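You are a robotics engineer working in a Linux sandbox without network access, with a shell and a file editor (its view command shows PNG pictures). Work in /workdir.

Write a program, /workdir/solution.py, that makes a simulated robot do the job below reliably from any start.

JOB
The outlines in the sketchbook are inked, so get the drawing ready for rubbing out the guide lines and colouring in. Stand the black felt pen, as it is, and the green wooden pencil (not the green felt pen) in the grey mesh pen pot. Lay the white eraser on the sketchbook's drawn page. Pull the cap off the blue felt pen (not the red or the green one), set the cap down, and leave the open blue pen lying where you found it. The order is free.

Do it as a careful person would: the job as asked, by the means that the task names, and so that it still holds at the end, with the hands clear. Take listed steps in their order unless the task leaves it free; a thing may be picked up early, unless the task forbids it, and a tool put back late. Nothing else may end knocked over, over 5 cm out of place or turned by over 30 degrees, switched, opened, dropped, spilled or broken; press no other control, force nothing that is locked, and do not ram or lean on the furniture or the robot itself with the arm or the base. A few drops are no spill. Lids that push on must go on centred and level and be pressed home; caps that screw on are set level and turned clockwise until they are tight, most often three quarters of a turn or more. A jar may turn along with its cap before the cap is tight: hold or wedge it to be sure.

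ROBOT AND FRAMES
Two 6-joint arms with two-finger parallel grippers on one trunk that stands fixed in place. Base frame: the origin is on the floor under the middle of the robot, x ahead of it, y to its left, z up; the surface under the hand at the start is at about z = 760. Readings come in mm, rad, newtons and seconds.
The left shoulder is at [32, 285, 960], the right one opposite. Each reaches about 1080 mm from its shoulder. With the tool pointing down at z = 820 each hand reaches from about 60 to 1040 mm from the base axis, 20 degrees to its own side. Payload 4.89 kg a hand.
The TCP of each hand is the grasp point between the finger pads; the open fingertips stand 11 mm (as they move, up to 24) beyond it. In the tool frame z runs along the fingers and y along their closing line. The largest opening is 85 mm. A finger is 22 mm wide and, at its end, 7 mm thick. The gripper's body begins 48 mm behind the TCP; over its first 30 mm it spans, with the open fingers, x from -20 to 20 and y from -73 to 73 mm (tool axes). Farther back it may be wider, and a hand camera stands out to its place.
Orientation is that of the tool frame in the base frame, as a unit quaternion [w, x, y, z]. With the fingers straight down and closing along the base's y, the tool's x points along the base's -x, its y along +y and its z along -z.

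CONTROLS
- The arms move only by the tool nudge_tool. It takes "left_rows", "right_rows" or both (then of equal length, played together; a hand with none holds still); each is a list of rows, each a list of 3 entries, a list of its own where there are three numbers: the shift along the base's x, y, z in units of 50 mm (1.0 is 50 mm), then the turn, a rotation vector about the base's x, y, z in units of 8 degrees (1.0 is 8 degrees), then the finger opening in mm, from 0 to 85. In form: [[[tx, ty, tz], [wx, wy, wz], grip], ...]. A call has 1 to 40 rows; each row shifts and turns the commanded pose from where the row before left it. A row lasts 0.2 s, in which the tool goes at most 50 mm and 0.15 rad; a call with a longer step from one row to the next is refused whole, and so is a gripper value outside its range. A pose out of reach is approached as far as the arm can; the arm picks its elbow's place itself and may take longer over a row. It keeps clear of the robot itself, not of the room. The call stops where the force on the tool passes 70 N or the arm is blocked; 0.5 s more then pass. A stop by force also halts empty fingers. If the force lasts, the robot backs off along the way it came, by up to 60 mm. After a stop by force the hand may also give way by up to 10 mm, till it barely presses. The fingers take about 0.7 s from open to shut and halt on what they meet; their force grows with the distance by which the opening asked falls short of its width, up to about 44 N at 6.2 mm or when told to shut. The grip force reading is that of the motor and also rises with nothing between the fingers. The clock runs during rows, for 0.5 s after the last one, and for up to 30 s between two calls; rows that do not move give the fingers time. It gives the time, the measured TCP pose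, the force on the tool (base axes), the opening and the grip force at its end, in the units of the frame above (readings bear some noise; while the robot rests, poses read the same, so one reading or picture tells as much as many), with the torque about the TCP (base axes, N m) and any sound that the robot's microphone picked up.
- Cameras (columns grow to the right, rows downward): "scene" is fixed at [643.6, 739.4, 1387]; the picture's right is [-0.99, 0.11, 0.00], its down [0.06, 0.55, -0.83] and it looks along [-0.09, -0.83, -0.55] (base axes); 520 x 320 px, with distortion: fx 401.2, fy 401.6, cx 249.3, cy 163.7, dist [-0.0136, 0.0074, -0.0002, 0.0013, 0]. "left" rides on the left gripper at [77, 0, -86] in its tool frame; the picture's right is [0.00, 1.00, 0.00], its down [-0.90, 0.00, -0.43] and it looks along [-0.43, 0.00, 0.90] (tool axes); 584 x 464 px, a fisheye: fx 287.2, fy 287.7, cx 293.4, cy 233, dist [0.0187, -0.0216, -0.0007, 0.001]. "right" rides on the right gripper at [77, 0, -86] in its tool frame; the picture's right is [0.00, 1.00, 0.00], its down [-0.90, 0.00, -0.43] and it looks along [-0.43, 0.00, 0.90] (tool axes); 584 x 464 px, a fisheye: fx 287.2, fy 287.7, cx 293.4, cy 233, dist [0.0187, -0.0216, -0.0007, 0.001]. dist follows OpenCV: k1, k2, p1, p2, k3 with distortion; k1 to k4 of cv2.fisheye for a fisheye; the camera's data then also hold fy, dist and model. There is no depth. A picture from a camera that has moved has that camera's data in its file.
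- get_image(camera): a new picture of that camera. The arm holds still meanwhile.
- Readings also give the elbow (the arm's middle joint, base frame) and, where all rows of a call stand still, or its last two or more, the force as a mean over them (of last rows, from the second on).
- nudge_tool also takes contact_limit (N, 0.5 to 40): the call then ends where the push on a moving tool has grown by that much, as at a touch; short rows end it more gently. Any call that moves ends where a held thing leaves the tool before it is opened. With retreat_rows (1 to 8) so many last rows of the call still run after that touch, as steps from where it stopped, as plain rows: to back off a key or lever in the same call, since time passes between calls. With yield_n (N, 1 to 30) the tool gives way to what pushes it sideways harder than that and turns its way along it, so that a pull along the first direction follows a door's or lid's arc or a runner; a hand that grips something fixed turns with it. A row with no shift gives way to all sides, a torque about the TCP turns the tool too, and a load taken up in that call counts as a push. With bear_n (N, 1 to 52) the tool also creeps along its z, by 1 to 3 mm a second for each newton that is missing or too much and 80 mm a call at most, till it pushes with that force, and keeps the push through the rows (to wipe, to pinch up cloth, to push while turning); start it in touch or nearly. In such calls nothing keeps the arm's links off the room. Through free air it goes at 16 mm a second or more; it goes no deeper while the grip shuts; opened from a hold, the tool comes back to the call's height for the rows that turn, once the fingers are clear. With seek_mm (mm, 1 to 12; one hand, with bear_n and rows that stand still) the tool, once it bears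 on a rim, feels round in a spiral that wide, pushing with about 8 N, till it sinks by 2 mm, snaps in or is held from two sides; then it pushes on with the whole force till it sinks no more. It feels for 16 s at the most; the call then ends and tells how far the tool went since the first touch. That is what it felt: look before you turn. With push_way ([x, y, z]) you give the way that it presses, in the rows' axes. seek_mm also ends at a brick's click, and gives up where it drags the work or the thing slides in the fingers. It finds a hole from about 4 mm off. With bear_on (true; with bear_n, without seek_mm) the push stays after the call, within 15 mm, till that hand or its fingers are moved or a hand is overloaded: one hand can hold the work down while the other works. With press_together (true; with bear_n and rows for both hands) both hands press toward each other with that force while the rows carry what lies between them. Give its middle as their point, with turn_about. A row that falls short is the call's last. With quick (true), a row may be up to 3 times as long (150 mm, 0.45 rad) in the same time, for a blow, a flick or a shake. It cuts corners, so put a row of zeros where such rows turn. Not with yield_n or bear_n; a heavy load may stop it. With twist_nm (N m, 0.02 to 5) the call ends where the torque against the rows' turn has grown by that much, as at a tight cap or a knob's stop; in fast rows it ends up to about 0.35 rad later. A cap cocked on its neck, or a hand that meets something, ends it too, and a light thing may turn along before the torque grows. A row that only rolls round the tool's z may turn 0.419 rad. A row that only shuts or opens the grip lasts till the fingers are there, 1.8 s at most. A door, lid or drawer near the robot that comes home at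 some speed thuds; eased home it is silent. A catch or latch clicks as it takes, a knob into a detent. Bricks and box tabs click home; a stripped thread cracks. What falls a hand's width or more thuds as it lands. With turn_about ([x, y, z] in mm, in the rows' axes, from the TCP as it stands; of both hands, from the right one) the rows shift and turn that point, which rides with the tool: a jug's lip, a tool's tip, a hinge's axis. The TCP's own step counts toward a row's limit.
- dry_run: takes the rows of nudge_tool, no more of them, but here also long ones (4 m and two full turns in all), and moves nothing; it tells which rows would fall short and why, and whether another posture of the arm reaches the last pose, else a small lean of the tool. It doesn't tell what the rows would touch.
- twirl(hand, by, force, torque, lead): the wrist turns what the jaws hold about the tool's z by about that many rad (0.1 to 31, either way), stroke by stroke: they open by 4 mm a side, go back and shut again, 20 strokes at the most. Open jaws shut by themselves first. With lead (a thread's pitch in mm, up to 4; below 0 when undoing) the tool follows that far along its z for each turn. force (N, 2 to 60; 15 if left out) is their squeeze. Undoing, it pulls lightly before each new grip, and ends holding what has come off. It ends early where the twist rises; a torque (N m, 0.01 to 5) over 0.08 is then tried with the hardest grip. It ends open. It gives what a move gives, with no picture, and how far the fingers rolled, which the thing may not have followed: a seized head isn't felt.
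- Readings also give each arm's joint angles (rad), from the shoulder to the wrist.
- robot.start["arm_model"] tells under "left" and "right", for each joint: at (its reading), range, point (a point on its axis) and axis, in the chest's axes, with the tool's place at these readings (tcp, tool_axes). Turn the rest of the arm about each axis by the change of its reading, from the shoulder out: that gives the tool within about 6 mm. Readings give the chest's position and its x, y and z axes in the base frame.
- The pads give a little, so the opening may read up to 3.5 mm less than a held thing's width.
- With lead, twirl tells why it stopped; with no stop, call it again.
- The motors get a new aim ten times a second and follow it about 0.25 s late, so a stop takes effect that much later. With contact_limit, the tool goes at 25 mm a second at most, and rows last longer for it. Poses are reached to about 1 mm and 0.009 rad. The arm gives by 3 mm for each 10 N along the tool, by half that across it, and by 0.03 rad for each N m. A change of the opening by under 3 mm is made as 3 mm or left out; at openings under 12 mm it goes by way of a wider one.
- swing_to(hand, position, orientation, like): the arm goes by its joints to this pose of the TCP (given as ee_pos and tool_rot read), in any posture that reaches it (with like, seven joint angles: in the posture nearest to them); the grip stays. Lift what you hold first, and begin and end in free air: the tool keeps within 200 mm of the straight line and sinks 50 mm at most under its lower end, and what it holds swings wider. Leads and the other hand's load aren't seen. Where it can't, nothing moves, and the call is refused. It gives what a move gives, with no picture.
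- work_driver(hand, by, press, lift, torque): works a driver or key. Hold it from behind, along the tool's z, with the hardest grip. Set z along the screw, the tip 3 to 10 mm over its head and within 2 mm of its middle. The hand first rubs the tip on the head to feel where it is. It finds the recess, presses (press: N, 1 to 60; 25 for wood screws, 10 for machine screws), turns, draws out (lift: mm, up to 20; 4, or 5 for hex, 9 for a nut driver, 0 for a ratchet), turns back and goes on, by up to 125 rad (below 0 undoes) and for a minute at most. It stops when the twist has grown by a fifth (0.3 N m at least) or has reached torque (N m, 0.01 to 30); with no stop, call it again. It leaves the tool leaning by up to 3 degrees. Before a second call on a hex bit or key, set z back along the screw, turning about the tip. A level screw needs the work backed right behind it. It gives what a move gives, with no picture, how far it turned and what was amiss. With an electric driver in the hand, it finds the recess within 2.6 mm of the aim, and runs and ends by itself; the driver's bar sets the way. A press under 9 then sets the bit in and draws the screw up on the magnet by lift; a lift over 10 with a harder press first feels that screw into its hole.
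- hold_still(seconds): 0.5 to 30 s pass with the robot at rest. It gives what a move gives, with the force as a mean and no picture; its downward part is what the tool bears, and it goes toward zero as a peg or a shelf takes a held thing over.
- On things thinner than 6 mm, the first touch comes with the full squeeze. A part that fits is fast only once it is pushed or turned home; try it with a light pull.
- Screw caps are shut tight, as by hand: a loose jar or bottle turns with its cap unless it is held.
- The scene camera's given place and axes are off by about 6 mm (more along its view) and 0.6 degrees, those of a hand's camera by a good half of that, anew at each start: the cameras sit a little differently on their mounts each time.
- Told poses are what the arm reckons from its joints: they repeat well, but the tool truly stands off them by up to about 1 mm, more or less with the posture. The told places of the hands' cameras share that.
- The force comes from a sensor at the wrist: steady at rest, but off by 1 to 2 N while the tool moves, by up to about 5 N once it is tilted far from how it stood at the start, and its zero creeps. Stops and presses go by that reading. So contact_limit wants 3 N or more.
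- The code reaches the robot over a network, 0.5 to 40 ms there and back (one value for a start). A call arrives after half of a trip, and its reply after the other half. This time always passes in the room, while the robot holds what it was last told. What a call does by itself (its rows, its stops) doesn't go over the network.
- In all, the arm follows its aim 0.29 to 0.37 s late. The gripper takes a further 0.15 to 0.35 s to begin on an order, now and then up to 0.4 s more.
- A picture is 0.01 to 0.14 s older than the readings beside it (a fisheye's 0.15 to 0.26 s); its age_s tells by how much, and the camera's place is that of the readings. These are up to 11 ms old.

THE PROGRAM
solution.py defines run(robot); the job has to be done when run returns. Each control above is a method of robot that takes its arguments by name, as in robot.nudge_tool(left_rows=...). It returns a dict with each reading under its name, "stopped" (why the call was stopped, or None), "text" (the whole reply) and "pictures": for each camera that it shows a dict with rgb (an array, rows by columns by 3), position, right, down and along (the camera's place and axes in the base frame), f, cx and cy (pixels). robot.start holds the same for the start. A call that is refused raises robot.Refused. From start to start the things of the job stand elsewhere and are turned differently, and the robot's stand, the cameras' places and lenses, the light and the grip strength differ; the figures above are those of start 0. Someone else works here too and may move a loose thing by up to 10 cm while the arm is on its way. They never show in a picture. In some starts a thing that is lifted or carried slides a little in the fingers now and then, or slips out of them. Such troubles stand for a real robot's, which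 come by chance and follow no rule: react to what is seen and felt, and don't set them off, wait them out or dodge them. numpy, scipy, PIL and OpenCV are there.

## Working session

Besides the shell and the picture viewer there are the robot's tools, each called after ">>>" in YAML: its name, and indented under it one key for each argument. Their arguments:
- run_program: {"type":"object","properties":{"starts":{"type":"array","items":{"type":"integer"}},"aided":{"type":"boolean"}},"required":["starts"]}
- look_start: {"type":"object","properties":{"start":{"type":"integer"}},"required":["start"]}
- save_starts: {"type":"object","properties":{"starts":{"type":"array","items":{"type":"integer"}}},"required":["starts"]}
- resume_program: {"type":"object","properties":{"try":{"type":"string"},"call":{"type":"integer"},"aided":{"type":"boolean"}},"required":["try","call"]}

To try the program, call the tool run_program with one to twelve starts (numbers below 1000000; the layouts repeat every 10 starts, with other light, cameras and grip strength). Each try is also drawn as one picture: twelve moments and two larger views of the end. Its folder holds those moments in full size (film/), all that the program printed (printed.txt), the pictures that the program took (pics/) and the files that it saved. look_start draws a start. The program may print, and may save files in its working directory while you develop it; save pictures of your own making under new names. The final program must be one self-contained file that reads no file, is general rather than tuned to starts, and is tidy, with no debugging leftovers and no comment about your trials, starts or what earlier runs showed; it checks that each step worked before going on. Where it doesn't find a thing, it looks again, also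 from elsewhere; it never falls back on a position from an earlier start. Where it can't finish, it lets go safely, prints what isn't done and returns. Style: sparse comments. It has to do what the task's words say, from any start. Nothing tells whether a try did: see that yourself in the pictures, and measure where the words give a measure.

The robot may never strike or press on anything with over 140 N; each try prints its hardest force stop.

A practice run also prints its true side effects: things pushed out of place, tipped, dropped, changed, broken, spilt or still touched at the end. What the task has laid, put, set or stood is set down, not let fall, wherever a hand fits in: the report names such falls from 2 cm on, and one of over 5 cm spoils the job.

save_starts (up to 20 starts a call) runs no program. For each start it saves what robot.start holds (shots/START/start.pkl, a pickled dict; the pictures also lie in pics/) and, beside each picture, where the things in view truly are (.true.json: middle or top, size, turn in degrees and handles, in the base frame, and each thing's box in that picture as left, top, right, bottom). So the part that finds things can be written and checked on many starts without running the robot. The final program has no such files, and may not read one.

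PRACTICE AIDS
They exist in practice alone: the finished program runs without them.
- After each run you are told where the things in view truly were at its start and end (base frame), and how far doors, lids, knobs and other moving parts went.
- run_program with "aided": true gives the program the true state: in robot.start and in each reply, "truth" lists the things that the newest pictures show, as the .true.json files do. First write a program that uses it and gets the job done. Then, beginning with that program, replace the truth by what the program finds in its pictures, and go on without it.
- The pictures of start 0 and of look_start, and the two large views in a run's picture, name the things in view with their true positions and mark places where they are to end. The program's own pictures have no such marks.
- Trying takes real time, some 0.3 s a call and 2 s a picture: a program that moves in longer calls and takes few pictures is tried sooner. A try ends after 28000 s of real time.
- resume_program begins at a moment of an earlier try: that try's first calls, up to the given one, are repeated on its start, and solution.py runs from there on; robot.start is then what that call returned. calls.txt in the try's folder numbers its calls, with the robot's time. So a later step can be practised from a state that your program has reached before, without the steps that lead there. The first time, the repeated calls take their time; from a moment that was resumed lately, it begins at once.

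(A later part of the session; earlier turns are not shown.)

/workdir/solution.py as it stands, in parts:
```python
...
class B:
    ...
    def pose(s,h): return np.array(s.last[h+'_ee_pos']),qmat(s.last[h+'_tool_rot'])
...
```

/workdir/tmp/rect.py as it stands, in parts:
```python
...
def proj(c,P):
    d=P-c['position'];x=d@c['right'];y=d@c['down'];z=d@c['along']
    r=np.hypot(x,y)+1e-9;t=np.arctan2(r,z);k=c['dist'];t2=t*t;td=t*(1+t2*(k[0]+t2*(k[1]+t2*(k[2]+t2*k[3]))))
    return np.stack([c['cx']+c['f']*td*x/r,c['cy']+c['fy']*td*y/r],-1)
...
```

View /workdir/tmp/m.png

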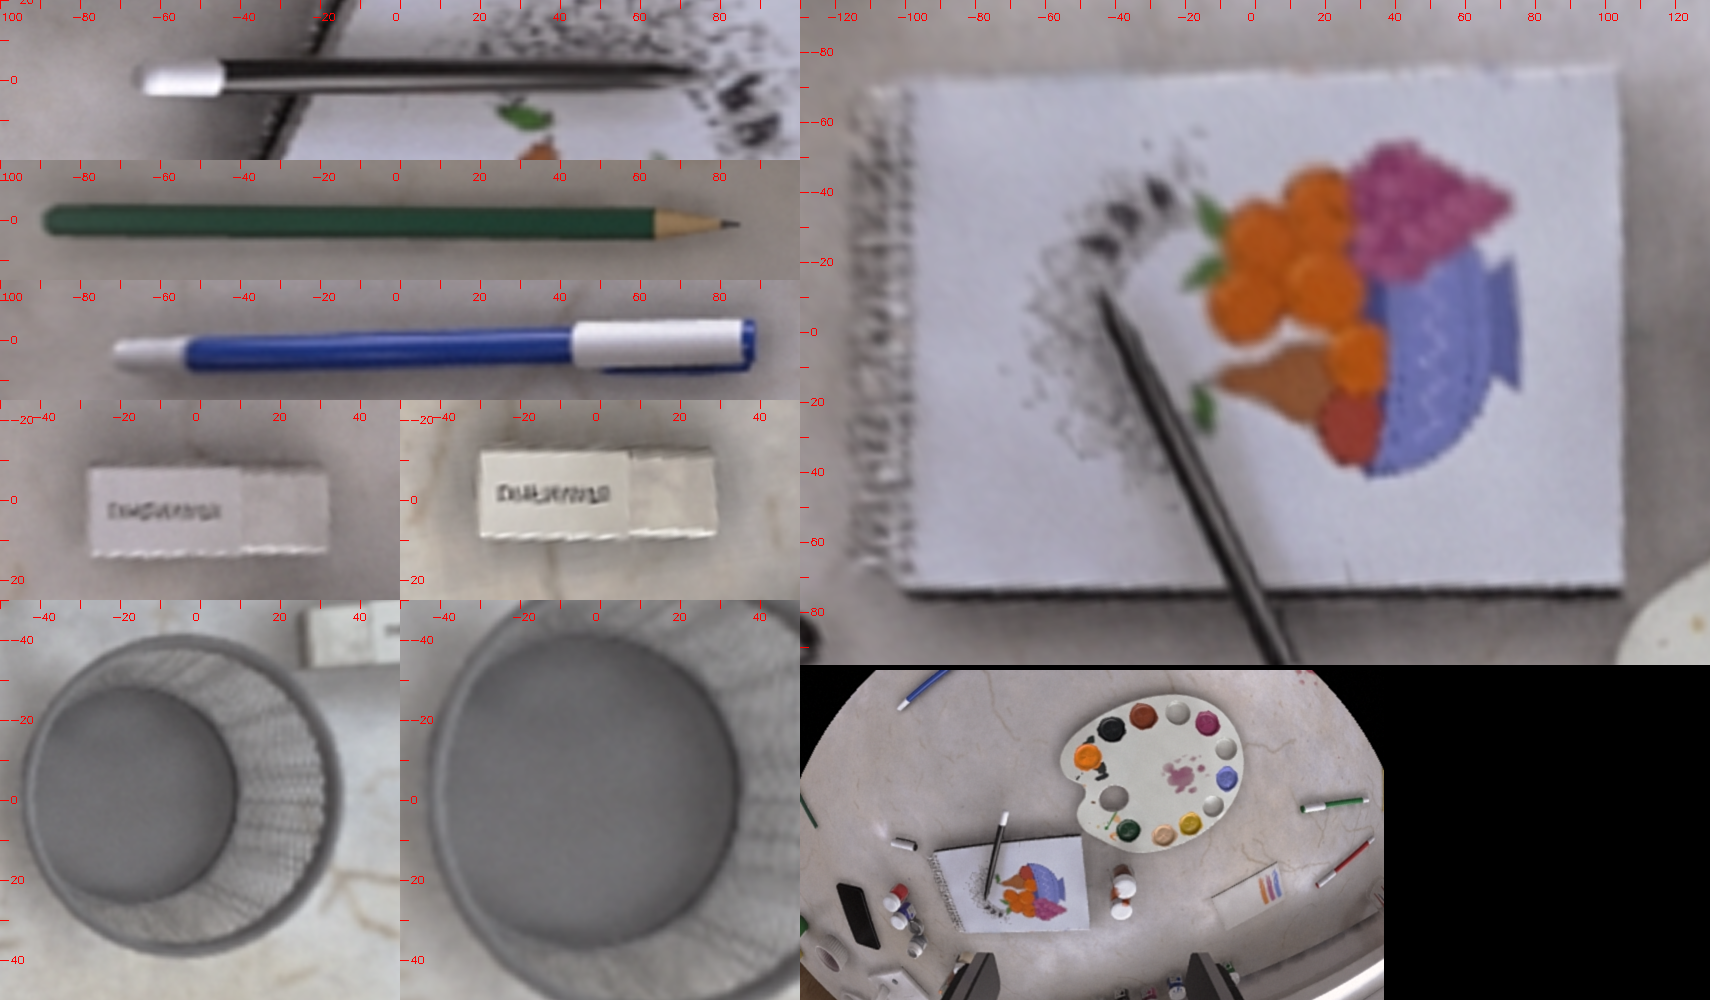

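```bash
cd /workdir; mkdir -p src
cat > src/p1_geom.py <<'E'
"""Tidy the drawing desk: uncap the blue pen, stand the black pen and the pencil in the pot,
and lay the eraser on the sketchbook's page. Lengths are in mm, angles in degrees."""
from dataclasses import dataclass, replace
from functools import cached_property, lru_cache
from itertools import product

import cv2
import numpy as np
from scipy.spatial.distance import cdist
from scipy.spatial.transform import Rotation

HANDS = ("left", "right")
UP = np.array([0.0, 0.0, 1.0])
TABLE = 760.0
PAGE = TABLE + 16.0
PAGE_HALF = np.array([105.0, 74.0])
POT_RADIUS, POT_FLOOR, POT_RIM = 40.0, TABLE + 4.0, TABLE + 98.0
DESK = (380, 1260, -700, 740)  # x and y range of all that is looked at

BLUE, OPEN_BLUE, CAP = "blue pen", "open blue pen", "cap"
BLACK, PENCIL, ERASER, POT, BOOK = "black pen", "pencil", "eraser", "pot", "sketchbook"
# Rear end, front end, width and height of the things that get handled.
SIZE = {BLUE: (-71.5, 89.5, 9.0, 9.6), OPEN_BLUE: (-71.5, 71.5, 9.0, 9.0),
        CAP: (-22.5, 22.5, 13.0, 11.0), BLACK: (-71.5, 71.5, 9.0, 9.0),
        PENCIL: (-85.0, 85.0, 7.0, 7.0), ERASER: (-31.0, 31.0, 22.0, 12.0)}


class Trouble(Exception):
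    """A step went wrong and has to be looked at again."""


# ---------------------------------------------------------------- geometry

def other(hand):
    return HANDS[hand == "left"]


def wrap(angle):
    return (angle + 180.0) % 360.0 - 180.0


def towards(angle):
    a = np.radians(angle)
    return np.array([np.cos(a), np.sin(a), 0.0])


def bearing(v):
    return np.degrees(np.arctan2(v[1], v[0]))


def norm(v):
    return np.linalg.norm(v, axis=-1)


def beads(a, b, radius, spacing=8.0):
    """Spheres (x, y, z, radius) along a line."""
    line = np.linspace(a, b, int(norm(np.subtract(b, a)) / spacing) + 2)
    return np.column_stack([line, np.full(len(line), radius)])


def gap(a, b):
    """The least distance between two sets of spheres."""
    if not len(a) or not len(b):
        return np.inf
    return (cdist(a[:, :3], b[:, :3]) - a[:, 3:] - b[:, 3]).min()


@dataclass(eq=False)
class Pose:
    """A tool pose with a level closing line. The camera trails the heading, and a positive
    lean swings the fingers towards it."""
    at: np.ndarray
    heading: float
    lean: float = 0.0

    @cached_property
    def axes(self):
        ahead, c, s = towards(self.heading), np.cos(np.radians(self.lean)), np.sin(np.radians(self.lean))
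        return np.array([-c * ahead - s * UP, towards(self.heading + 90), s * ahead - c * UP]).T

    def moved(self, shift):
        return replace(self, at=self.at + shift)

    def backed(self, distance):
        return self.moved(-distance * self.axes[:, 2])

    def world(self, points):
        out = np.array(points, float)
        out[..., :3] = out[..., :3] @ self.axes.T + self.at
        return out

    def local(self, points):
        out = np.array(points, float)
        out[..., :3] = (out[..., :3] - self.at) @ self.axes
        return out


@dataclass(eq=False)
class Thing:
    """Something lying level; `at` is its middle and `angle` points to its front end."""
    kind: str
    at: np.ndarray
    angle: float = 0.0
    score: float = 1.0

    def point(self, along, across=0.0):
        return self.at + along * towards(self.angle) + across * towards(self.angle + 90)

    def offset(self, point):
        shift = np.asarray(point)[..., :2] - self.at[:2]
        return shift @ np.array([towards(self.angle)[:2], towards(self.angle + 90)[:2]]).T

    @property
    def ends(self):
        return np.array([self.point(s) for s in SIZE[self.kind][:2]])

    @cached_property
    def spheres(self):
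        rear, front, width, height = SIZE[self.kind]
        r, side = height / 2, (width - height) / 2
        return np.vstack([beads(self.point(rear + r, y), self.point(front - r, y), r)
                          for y in ((-side, side) if side > 0.5 else (0.0,))])


def fingertip(opening):
    """How far the fingertips stand beyond the TCP; they swing out on a parallelogram."""
    return np.sqrt(57.5 ** 2 - (opening / 2 - 5.5) ** 2) - 34.0


FINGER_SPHERES = 12


@lru_cache(None)
def hand_shape(opening):
    """The gripper as spheres in the tool frame, the finger pads first."""
    half, tip = opening / 2, fingertip(opening)
    pads, links = [], []
    for s, x in product((-1, 1), repeat=2):
        pads += [(7 * x, s * (half + 4), tip - 4, 4), (6 * x, s * (half + 5), tip - 15, 6),
                 (5 * x, s * (half + 6), tip - 28, 7)]
        links += [(9 * x, s * (half / 2 + 12), tip - 66, 12)]
    for s in (-1, 1):
        knuckle = np.array([0, s * (half + 25), tip - 50])
        crank = np.array([0, s * (55 + opening / 12), -63 - opening * 0.28])
        links += [(0, s * (half + 11), tip - 44, 14), (*knuckle, 11), (*(knuckle + crank) / 2, 11),
                  (*crank, 11), (0, s * 40, -78, 14), (0, s * 15, -70, 24),
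                  (-42, s * 12, -88, 18), (-42, s * 12, -112, 18)]
    body = [(0, 0, z, 41) for z in range(-110, -280, -32)]
    return np.array(pads + links + body + [(83, 0, -98, 24), (52, 0, -118, 12)], float)


class Arm:
    """Closed-form kinematics of one arm in its elbow-up posture."""

    def __init__(self, model, chest):
        point, axis = np.array(model["point"]) + chest, np.array(model["axis"])
        pitch_axis = axis[1] * np.sign(np.cross(point[5] - point[0], axis[1])[2])
        flat = point - np.outer((point - point[0]) @ pitch_axis, pitch_axis)
        self.base = point[0]
        self.side = (point[5] - point[0]) @ pitch_axis
        self.upper, self.fore = norm(flat[3] - flat[1]), norm(flat[4] - flat[3])
        self.wrist = abs((point[6] - point[5]) @ axis[5])
        self.tool = abs((np.array(model["tcp"]) + chest - point[5]) @ axis[6])
        self.roll_limit = np.degrees(model["range"][6][1]) - 8

    def azimuth(self, pose):
        to_wrist = pose.backed(self.tool).at - self.base
        return bearing(to_wrist) - np.degrees(np.arcsin(self.side / max(norm(to_wrist[:2]), 200)))

    def unwrapped(self, pose):
        """The heading, counted so that blending two of them never winds up the wrist."""
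        azimuth = self.azimuth(pose)
        return azimuth + wrap(pose.heading - azimuth)

    def links(self, pose, slack=10.0):
        """The forearm and wrist as spheres, or None where the pose is out of reach."""
        (x, y, z), azimuth = pose.axes.T, self.azimuth(pose)
        ahead, left = towards(azimuth), towards(azimuth + 90)
        link = np.cross(z, left)
        if norm(link) < 0.4:
            return None
        link /= norm(link)
        if abs(np.degrees(np.arctan2(-y @ link, -x @ link))) > self.roll_limit:
            return None
        centre = pose.at - self.tool * z
        bend = centre - self.wrist * link
        end = bend - self.side * left
        out, up = (end - self.base) @ ahead, end[2] - self.base[2]
        span = np.hypot(out, up)
        if not 260 < span < self.upper + self.fore - slack:
            return None
        rise = np.arctan2(up, out) + np.arccos(
            (self.upper ** 2 + span ** 2 - self.fore ** 2) / (2 * self.upper * span))
        elbow = self.base + self.upper * (np.cos(rise) * ahead + np.sin(rise) * UP)
        if link @ (end - elbow) < -0.2 * self.fore:
            return None
        stub = np.sign(self.side) * 25 * left
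        return np.vstack([beads(elbow, end, 48, 50), beads(end - stub, bend, 46, 40),
                          beads(bend - 25 * link, centre, 44, 40)])


E
cat > src/p2_vision.py <<'E'
# ---------------------------------------------------------------- vision

# Weights on log red, green and blue.
LIGHT = np.array([1, 1, 1]) / 3
BLUENESS = np.array([-0.6, -0.4, 1.0])
GREENNESS = np.array([-0.7, 1.0, -0.3])


class View:
    """One picture of a hand's camera, in log colours, with the robot blanked out."""

    def __init__(self, picture, robot_spheres=()):
        self.camera = picture
        self.eye = np.array(picture["position"], float)
        self.axes = np.array([picture["right"], picture["down"], picture["along"]], float)
        self.image = np.log(picture["rgb"].astype(np.float32) + 6.0)
        self.hidden = np.ones(self.image.shape[:2], np.uint8)
        cv2.circle(self.hidden, (int(picture["cx"]), int(picture["cy"])), int(1.06 * picture["f"]), 0, -1)
        for *centre, radius in robot_spheres:
            ray = np.array(centre) - self.eye
            if norm(ray) > radius + 30 and ray @ self.axes[2] > 0:
                size = 1.1 * picture["f"] * np.arcsin(min(1.0, (radius + 4) / norm(ray)))
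                cv2.circle(self.hidden, self.project(np.array(centre)).astype(int).tolist(), int(size), 1, -1)
        self.masked = np.where(self.hidden[..., None], np.float32(np.nan), self.image)

    def project(self, points):
        x, y, z = np.moveaxis((points - self.eye) @ self.axes.T, -1, 0)
        r = np.hypot(x, y) + 1e-9
        theta = np.minimum(np.arctan2(r, z), 1.6)
        scale = theta * (1 + theta ** 2 * np.polyval(self.camera["dist"][3::-1], theta ** 2)) / r
        return np.stack([self.camera["cx"] + self.camera["f"] * scale * x,
                         self.camera["cy"] + self.camera["fy"] * scale * y], -1)

    def sample(self, points):
        """Log colours at a 2-D array of points; NaN where they can't be seen."""
        pixels = self.project(points).astype(np.float32)
        return cv2.remap(self.masked, pixels, None, cv2.INTER_LINEAR, borderValue=(np.nan,) * 3)

    def plan(self, box, z, step=1):
        """The picture as a map of the level plane at height z, indexed [x, y]."""
        x, y = np.meshgrid(np.arange(*box[:2], step), np.arange(*box[2:], step), indexing="ij")
        image = self.sample(np.dstack([x, y, np.full(x.shape, z)]))
        image[np.hypot(x - self.eye[0], y - self.eye[1]) > 2.6 * (self.eye[2] - z)] = np.nan
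        return image

    def box(self, near=None, reach=0):
        centre = self.eye if near is None else near
        reach = reach or 1.6 * (self.eye[2] - TABLE)
        x, y = (np.clip([centre[i] - reach, centre[i] + reach], *DESK[2 * i:2 * i + 2]) for i in (0, 1))
        return tuple(int(v) for v in (x[0], max(x[1], x[0] + 8), y[0], max(y[1], y[0] + 8)))


def known_mean(values, axis=-1):
    count = np.isfinite(values).sum(axis)
    return np.where(count > 0, np.nansum(values, axis) / np.maximum(count, 1), np.nan)


def morph(image, operation, size):
    filled = np.nan_to_num(image, nan=float(known_mean(image.ravel())))
    kernel = cv2.getStructuringElement(cv2.MORPH_ELLIPSE if size < 10 else cv2.MORPH_RECT, (size, size))
    return cv2.morphologyEx(filled, operation, kernel) + 0 * image


@dataclass(eq=False)
class Mark:
    """A feature of a thing: across `points`, the colour `weights` exceed by about `level` on
    the side against `normals`. With `apart`, the two samples keep that distance."""
    points: np.ndarray
    normals: np.ndarray
    weights: np.ndarray
    level: float
    apart: float = 0.0
    rise: float = 0.0


def edge(a, b, normal, weights, level, count=4, apart=0.0):
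    return Mark(np.linspace(a, b, count), np.tile(normal, (count, 1)), weights, level, apart)


def sides(start, stop, half, weights, level, pieces):
    cuts = np.linspace(start, stop, pieces + 1)
    return [edge((a + 3, s * half), (b - 3, s * half), (0, s), weights, level)
            for a, b in zip(cuts, cuts[1:]) for s in (-1, 1)]


def end(x, facing, weights, level, half=1.0, apart=0.0):
    return edge((x, -half), (x, half), (facing, 0), weights, level, 3, apart)


def patch(inside, outside, weights, level):
    shift = np.subtract(outside, inside)
    middle = np.add(inside, outside) / 2
    return Mark(middle[None], shift[None] / norm(shift), weights, level, norm(shift))


def ring(radius, facing, level, rise):
    ways = np.array([towards(a)[:2] for a in range(0, 360, 10)])
    return [Mark(radius * w, facing * w, -LIGHT, level, rise=rise) for w in np.split(ways, 4)]


BARREL = sides(-52, 44, 4.5, BLUENESS, 0.35, 3) + [end(-52.5, -1, BLUENESS, 0.35)]
MARKS = {
    BLUE: BARREL + [end(44.5, 1, BLUENESS, 0.35), patch((38, 0), (56, 0), BLUENESS, 0.35),
                    patch((87.5, 0), (97, 0), BLUENESS - LIGHT, 0.25)],
    OPEN_BLUE: BARREL + [patch((52, 0), (52, 11), BLUENESS - LIGHT, 0.4),
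                         patch((40, 0), (87, 0), BLUENESS, 0.35)],
    CAP: sides(-22, 18, 5.5, LIGHT, 0.08, 1) + [end(19, -1, BLUENESS - LIGHT, 0.3),
                                                end(22.5, 1, BLUENESS - LIGHT, 0.3),
                                                end(-22.5, -1, LIGHT, 0.08)],
    BLACK: sides(-52, 56, 4.5, -LIGHT, 0.4, 3) + [end(-52.5, -1, -LIGHT, 0.6),
                                                  patch((-45, 0), (-62, 0), -LIGHT, 0.7),
                                                  patch((56, 0), (76, 0), -LIGHT, 0.3)],
    PENCIL: sides(-85, 64, 3.5, GREENNESS - LIGHT / 4, 0.3, 4)
    + [end(-85, -1, GREENNESS - LIGHT / 4, 0.3), end(64, 1, GREENNESS - LIGHT / 4, 0.3),
       patch((68, 0), (68, 10), -BLUENESS, 0.08)],
    ERASER: sides(-30, 30, 11, LIGHT, 0.08, 2) + [end(-30, -1, LIGHT, 0.08, 7), end(30, 1, LIGHT, 0.08, 7)]
    + [edge((-22, 3 * s), (0, 3 * s), (0, s), -LIGHT, 0.1, 8, 6) for s in (-1, 1)],
    POT: ring(40, 1, 0.15, POT_RIM - TABLE - 2) + ring(38.5, 1, 0.15, 2),
    BOOK: [edge((-85, 74 * s), (95, 74 * s), (0, s), LIGHT + 2 * BLUENESS, 0.15, 16) for s in (-1, 1)]
    + [edge((105, -65), (105, 65), (1, 0), LIGHT + 2 * BLUENESS, 0.15, 12),
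       patch((0, -25), (0, -62), -BLUENESS, 0.6), patch((20, -32), (-20, -60), -BLUENESS, 0.6),
       patch((45, -38), (88, -50), -GREENNESS, 0.3), patch((50, 5), (88, 40), BLUENESS, 0.12)],
}
# Where in each thing the seed points of the search lie, and the score that counts as found.
SEED_AT = {BOOK: (10.0, -22.0), ERASER: (-11.0, 0.0)}
ENOUGH = {BLUE: 0.6, OPEN_BLUE: 0.6, CAP: 0.5, BLACK: 0.6, PENCIL: 0.6, ERASER: 0.5, POT: 0.55, BOOK: 0.55}


def seed_map(kind, image):
    """Places that might belong to such a thing."""
    light = (image @ LIGHT).astype(np.float32)
    if kind in (BLUE, OPEN_BLUE, PENCIL):
        colour = (image @ (GREENNESS if kind == PENCIL else BLUENESS)).astype(np.float32)
        return morph(colour, cv2.MORPH_TOPHAT, 17) > 0.12
    if kind == BLACK:
        return morph(light, cv2.MORPH_BLACKHAT, 17) > 0.5
    if kind == CAP:
        return morph(light, cv2.MORPH_TOPHAT, 17) > 0.15
    if kind == ERASER:
        return morph(light, cv2.MORPH_BLACKHAT, 11) > 0.06
    if kind == BOOK:
        return morph((-image @ BLUENESS).astype(np.float32), cv2.MORPH_OPEN, 13) > 0.7
    return np.ones(light.shape, bool)


class Matcher:
    """Scores placements (x, y, angle) of one kind of thing in one view."""

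    def __init__(self, view, kind, box, z):
        self.kind, self.origin, self.marks = kind, np.array(box[::2]), MARKS[kind]
        plans = {rise: view.plan(box, z + rise) for rise in {m.rise for m in self.marks}}
        if kind == BLACK:  # its glint would split the barrel
            plans = {0.0: np.dstack([morph(c, cv2.MORPH_OPEN, 5) for c in cv2.split(plans[0.0])])}
        self.plan = plans[min(plans)]
        maps = {}
        for m in self.marks:
            key = (m.rise, *m.weights)
            if key not in maps:
                maps[key] = cv2.GaussianBlur((plans[m.rise] @ m.weights).astype(np.float32), (3, 3), 0.7)
        self.maps = [maps[(m.rise, *m.weights)] for m in self.marks]

    def parts(self, places, apart, softness=1.0):
        turn = np.exp(1j * np.radians(places[:, 2:]))
        middle = (places[:, :2] - self.origin) @ np.array([[1], [1j]])
        out = []
        for mark, image in zip(self.marks, self.maps):
            values = []
            for side in (-0.5, 0.5):
                p = middle + turn * ((mark.points + side * (mark.apart or apart) * mark.normals) @ [1, 1j])
                values.append(cv2.remap(image, p.imag.astype(np.float32), p.real.astype(np.float32),
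                                        cv2.INTER_LINEAR, borderValue=np.nan))
            out.append(known_mean(np.tanh((values[0] - values[1]) / (mark.level * softness))))
        return np.array(out).T

    def score(self, places, apart):
        """Half the mean and half the worst of the marks; hidden marks cost a little."""
        parts = np.vstack([self.parts(chunk, apart) for chunk in np.array_split(places, len(places) // 20000 + 1)])
        hidden = np.isnan(parts).mean(1)
        worst = np.sort(np.nan_to_num(parts, nan=1.0), 1)[:, :2].mean(1)
        return np.where(hidden < 0.45, (known_mean(parts) + worst) / 2 - 0.4 * hidden, -1.0)

    def refine(self, place):
        steps = np.array(list(product((-2, -1, 0, 1, 2), repeat=3)), float)
        steps[:, 2] *= self.kind != POT
        for size, apart in ((2.0, 6.0), (1.0, 5.0), (0.5, 3.0), (0.25, 3.0)):
            tries = place + size * steps
            place = tries[np.nan_to_num(self.parts(tries, apart, 3.0), nan=0.2).mean(1).argmax()]
        return place


def detect(view, kind, z, near=None, within=0.0):
    """The best match for a thing whose marks lie at height z, anywhere or `within` of `near`."""
    box = view.box(near, within and within + 130)
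    matcher = Matcher(view, kind, box, z)
    if np.isfinite(matcher.plan[..., 0]).sum() < 1000:
        return None
    seeds = np.argwhere(seed_map(kind, matcher.plan)[::3, ::3]) * 3 + matcher.origin
    turn = {POT: 360, ERASER: 10, CAP: 10}.get(kind, 4)
    sx, sy = SEED_AT.get(kind, (0.0, 0.0))
    places = np.vstack([np.column_stack([seeds - (sx * towards(a) + sy * towards(a + 90))[:2],
                                         np.full(len(seeds), a)]) for a in range(0, 360, turn)])
    if within:
        places = places[norm(places[:, :2] - near[:2]) <= within]
    if not len(places):
        return None
    scores, best = matcher.score(places, 7.0), None
    for _ in range(4):
        start = places[scores.argmax()]
        scores[(norm(places[:, :2] - start[:2]) < 8) & (abs(wrap(places[:, 2] - start[2])) < 20)] = -2
        x, y, angle = place = matcher.refine(start)
        score = matcher.score(place[None], 5.0)[0]
        if best is None or score > best.score:
            best = Thing(kind, np.array([x, y, z]), wrap(angle), score)
    return best


E
cat > vtest.py <<'E'
import pickle,sys,time,numpy as np
exec(open('src/p1_geom.py').read()+open('src/p2_vision.py').read())
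def truth_of(T):
    o={}
    pens=sorted([t for t in T if t['name']=='felt pen'],key=lambda t:t['centre'][0])
    o[BLUE]=(pens[0]['centre'],pens[0]['yaw']+90); b=[t for t in pens if t['centre'][2]>775][0]; o[BLACK]=(b['centre'],b['yaw']+90)
    for t in T:
        if t['name']=='drawing pencil': o[PENCIL]=(t['centre'],t['yaw']-90)
        if t['name']=='eraser': o[ERASER]=(t['centre'],t['yaw'])
        if t['name']=='pen pot' and 'centre' in t: o[POT]=(t['centre'],0)
        if t['name']=='sketchbook': o[BOOK]=(np.array(t['centre'])+[-2,8,6],t['yaw']+180)
    return o
Z={BLUE:765,OPEN_BLUE:765,CAP:766,BLACK:781,PENCIL:764,ERASER:772,POT:760,BOOK:776}
def pose_of(st,h):
    q=st[h+'_tool_rot'];R=Rotation.from_quat([*q[1:],q[0]]).as_matrix();hd=bearing(R[:,1])-90
    return Pose(np.array(st[h+'_ee_pos']),hd,np.degrees(np.arctan2(R[:,2]@towards(hd),-R[2,2])))
def spheres(st,model):
    S=[]
    for h in HANDS:
        p=pose_of(st,h);S.append(p.world(hand_shape(85)));l=Arm(model[h],np.array([0,0,960])).links(p,-5)
        if l is not None:S.append(l)
    return np.vstack(S)
if __name__=='__main__':
  kind=globals()[sys.argv[1]]
  t0=time.time()
  for s in range(10):
    D=pickle.load(open(f'runs/003_start{s}/data.pkl','rb'));tr=truth_of(D['truth']);line=f'{s}:'
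    for x in D['shots']:
        v=View(x['pic'],spheres(x['state'],D['model']))
        t=detect(v,kind,Z[kind])
        c,a=tr.get(kind,([0,0,0],0))
        vis=np.isfinite(v.sample(np.array(c,float)[None,None])).all()
        if t is None: line+=f" {x['name']} None";continue
        e=t.at[:2]-c[:2]
        if norm(e)<15: line+=f" {x['name']} {t.score:.2f}({e[0]:.0f},{e[1]:.0f},{wrap(t.angle-a):.0f})"
        else: line+=f" {x['name']} {'MISS' if vis else 'x'}{t.score:.2f}"
    print(line)
  print(time.time()-t0)
E
export OMP_NUM_THREADS=1; (python3 vtest.py ERASER > tmp/o1 2>&1 &  python3 vtest.py POT > tmp/o2 2>&1; wait); cat tmp/o1 tmp/o2
```

```text
<string>:192: RuntimeWarning: invalid value encountered in arccos
0: L1 0.88(4,2,1) R1 MISS0.52 L2 0.99(3,-1,1) L3 x0.62 R2 0.91(-2,2,0) E1 0.98(3,-1,0) P1 0.99(4,-1,1) P2 0.98(1,-0,0)
1: L1 0.97(1,1,0) R1 x0.33 L2 0.98(1,-6,1) L3 x0.67 R2 0.78(-0,3,3) E1 0.99(0,-1,0) P1 0.96(2,2,0) P2 0.82(-1,2,0)
2: L1 0.92(-1,-3,0) R1 0.68(-2,-2,2) L2 0.97(-4,-8,-0) L3 0.95(1,-6,-0) R2 0.84(-2,-4,1) E1 1.00(-1,-3,0) P1 0.99(-5,-1,0) P2 0.99(-5,3,-0)
Traceback (most recent call last):
  File "/workdir/vtest.py", line 29, in <module>
    v=View(x['pic'],spheres(x['state'],D['model']))
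                    ~~~~~~~^^^^^^^^^^^^^^^^^^^^^^^
  File "/workdir/vtest.py", line 20, in spheres
    p=pose_of(st,h);S.append(p.world(hand_shape(85)));l=Arm(model[h],np.array([0,0,960])).links(p,-5)
                                                        ~~~~~~~~~~~~~~~~~~~~~~~~~~~~~~~~~~~~~~~^^^^^^
  File "<string>", line 198, in links
  File "<string>", line 57, in beads
ValueError: cannot convert float NaN to integer
<string>:192: RuntimeWarning: invalid value encountered in arccos
0: L1 0.41(3,-2,0) R1 x0.31 L2 0.42(3,1,0) L3 x0.27 R2 MISS0.26 E1 0.29(7,-2,0) P1 0.32(4,-1,0) P2 MISS0.39
1: L1 0.57(2,0,0) R1 x0.36 L2 MISS0.34 L3 x0.33 R2 MISS0.22 E1 MISS0.19 P1 0.48(3,0,0) P2 0.66(-1,-2,0)
2: L1 0.49(-0,-8,0) R1 MISS0.32 L2 0.35(-2,-7,0) L3 x0.23 R2 MISS0.30 E1 0.56(-2,-2,0) P1 0.45(-2,-2,0) P2 0.65(-4,1,0)
Traceback (most recent call last):
  File "/workdir/vtest.py", line 29, in <module>
    v=View(x['pic'],spheres(x['state'],D['model']))
                    ~~~~~~~^^^^^^^^^^^^^^^^^^^^^^^
  File "/workdir/vtest.py", line 20, in spheres
    p=pose_of(st,h);S.append(p.world(hand_shape(85)));l=Arm(model[h],np.array([0,0,960])).links(p,-5)
                                                        ~~~~~~~~~~~~~~~~~~~~~~~~~~~~~~~~~~~~~~~^^^^^^
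  File "<string>", line 198, in links
  File "<string>", line 57, in beads
ValueError: cannot convert float NaN to integer
```

```bash
cd /workdir; python3 - <<'E'
import re
s=open('src/p1_geom.py').read()
s=s.replace("""        rise = np.arctan2(up, out) + np.arccos(
            (self.upper ** 2 + span ** 2 - self.fore ** 2) / (2 * self.upper * span))""","""        rise = np.arctan2(up, out) + np.arccos(
            min(1.0, (self.upper ** 2 + span ** 2 - self.fore ** 2) / (2 * self.upper * span)))""")
open('src/p1_geom.py','w').write(s)
E
cat > tmp/pp.py <<'E'
from vtest import *
rows=[]
for s,n in((0,'P1'),(0,'L2'),(1,'L2'),(7,'P2'),(3,'L1')):
    D=pickle.load(open(f'runs/003_start{s}/data.pkl','rb'));tr=truth_of(D['truth']);x=[x for x in D['shots'] if x['name']==n][0]
    v=View(x['pic'],spheres(x['state'],D['model']));c=np.array(tr[POT][0])
    m=Matcher(v,POT,v.box(c,130),760);p=m.refine(np.array([*c[:2],0.]));print(s,n,p-[*c[:2],0],m.parts(p[None],5).round(2))
    ims=[]
    for z in(856,762):
        im=v.plan((p[0]-60,p[0]+60,p[1]-60,p[1]+60),z,.4);im=np.nan_to_num(np.exp(im)).clip(0,255).astype(np.uint8).copy()
        for a in range(0,360,20): cv2.circle(im,(int(150+100*np.cos(np.radians(a))),int(150+100*np.sin(np.radians(a)))),1,(255,0,0))
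        ims.append(im[:300,:300])
    rows.append(np.vstack(ims))
cv2.imwrite('tmp/m.png',np.hstack(rows)[...,::-1])
E
PYTHONPATH=. python3 tmp/pp.py
```

```text
Traceback (most recent call last):
  File "/workdir/tmp/pp.py", line 1, in <module>
    from vtest import *
  File "/workdir/vtest.py", line 2, in <module>
    exec(open('src/p1_geom.py').read()+open('src/p2_vision.py').read())
    ~~~~^^^^^^^^^^^^^^^^^^^^^^^^^^^^^^^^^^^^^^^^^^^^^^^^^^^^^^^^^^^^^^^
  File "<string>", line 7, in <module>
ModuleNotFoundError: No module named 'cv2'
```

View /workdir/tmp/m.png

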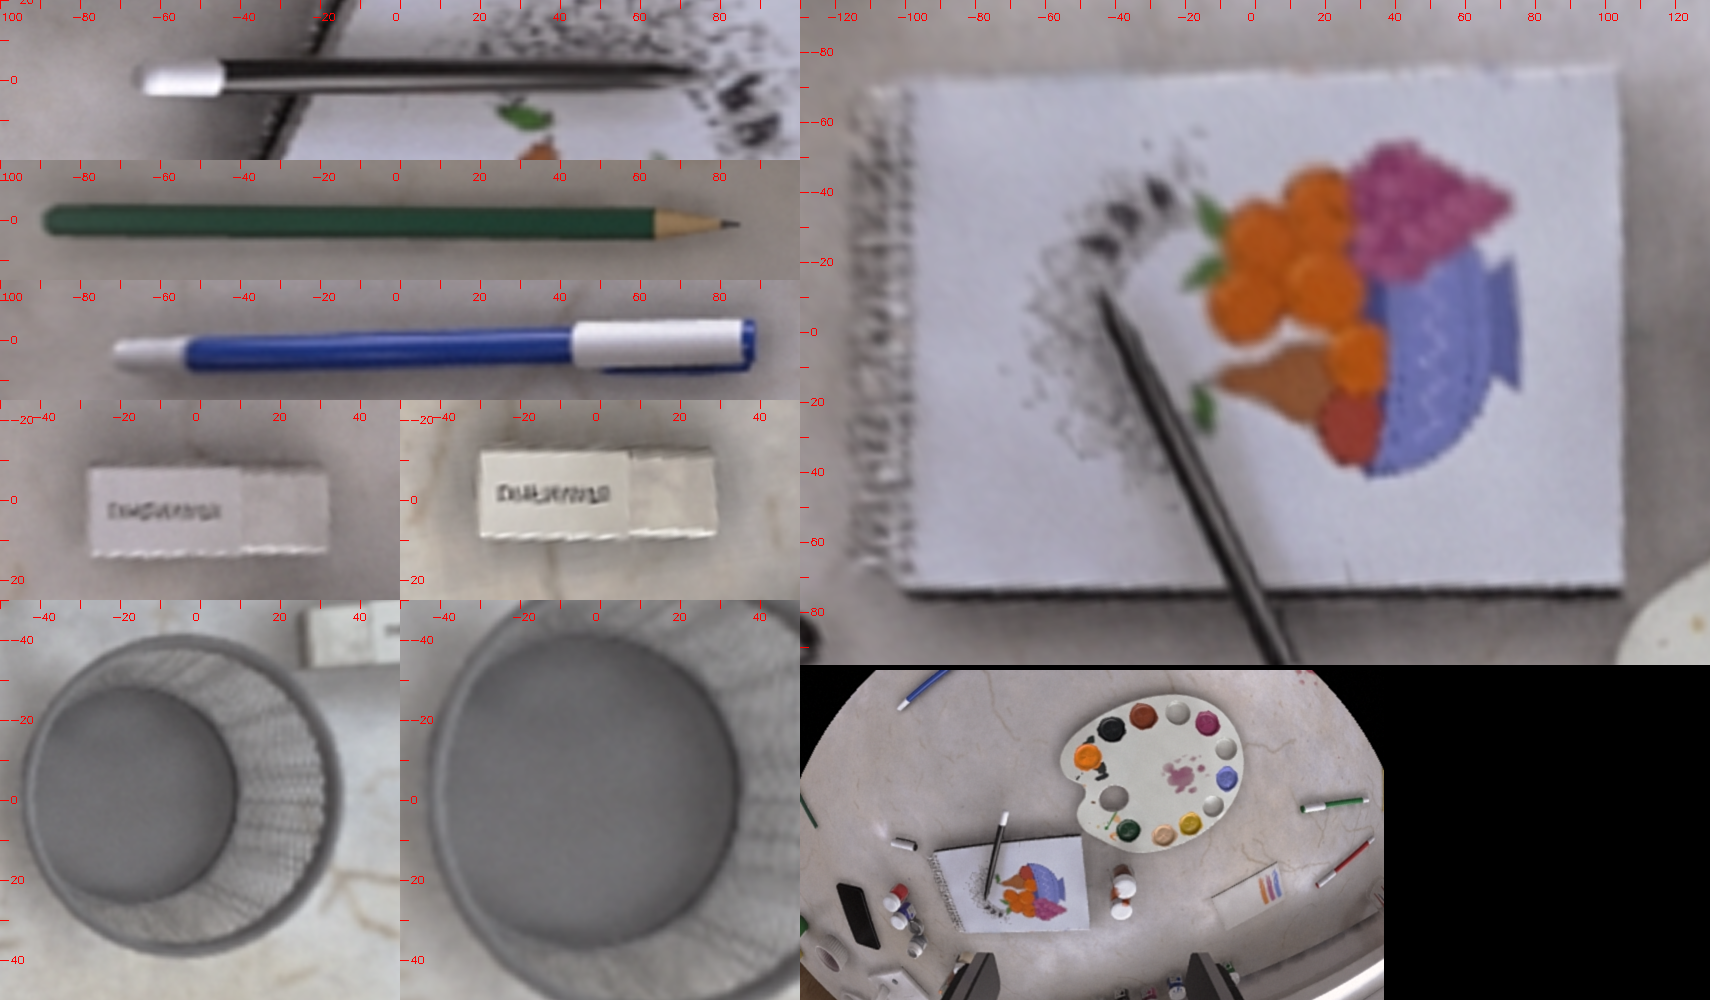

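```bash
cd /workdir; PYTHONPATH=$PYTHONPATH:. python3 tmp/pp.py
```

```text
0 P1 [ 4.5  -0.75  0.  ] [[ 1.    0.51  0.43  1.    0.93  0.06 -0.01  0.97]]
0 L2 [2.75 1.25 0.  ] [[ 1.    0.9  -0.26  0.94  0.91  0.51  0.88  0.87]]
1 L2 [ 3.   -0.25  0.  ] [[ 0.02  0.52 -0.29  0.06  0.92  0.91  0.74  0.71]]
7 P2 [ 0.   -0.25  0.  ] [[0.92 0.63 0.98 1.   0.7  0.3  0.75 0.95]]
3 L1 [-1.5   3.75  0.  ] [[ 0.88 -0.11 -0.1   0.94  0.9   0.74  0.65  0.94]]
```

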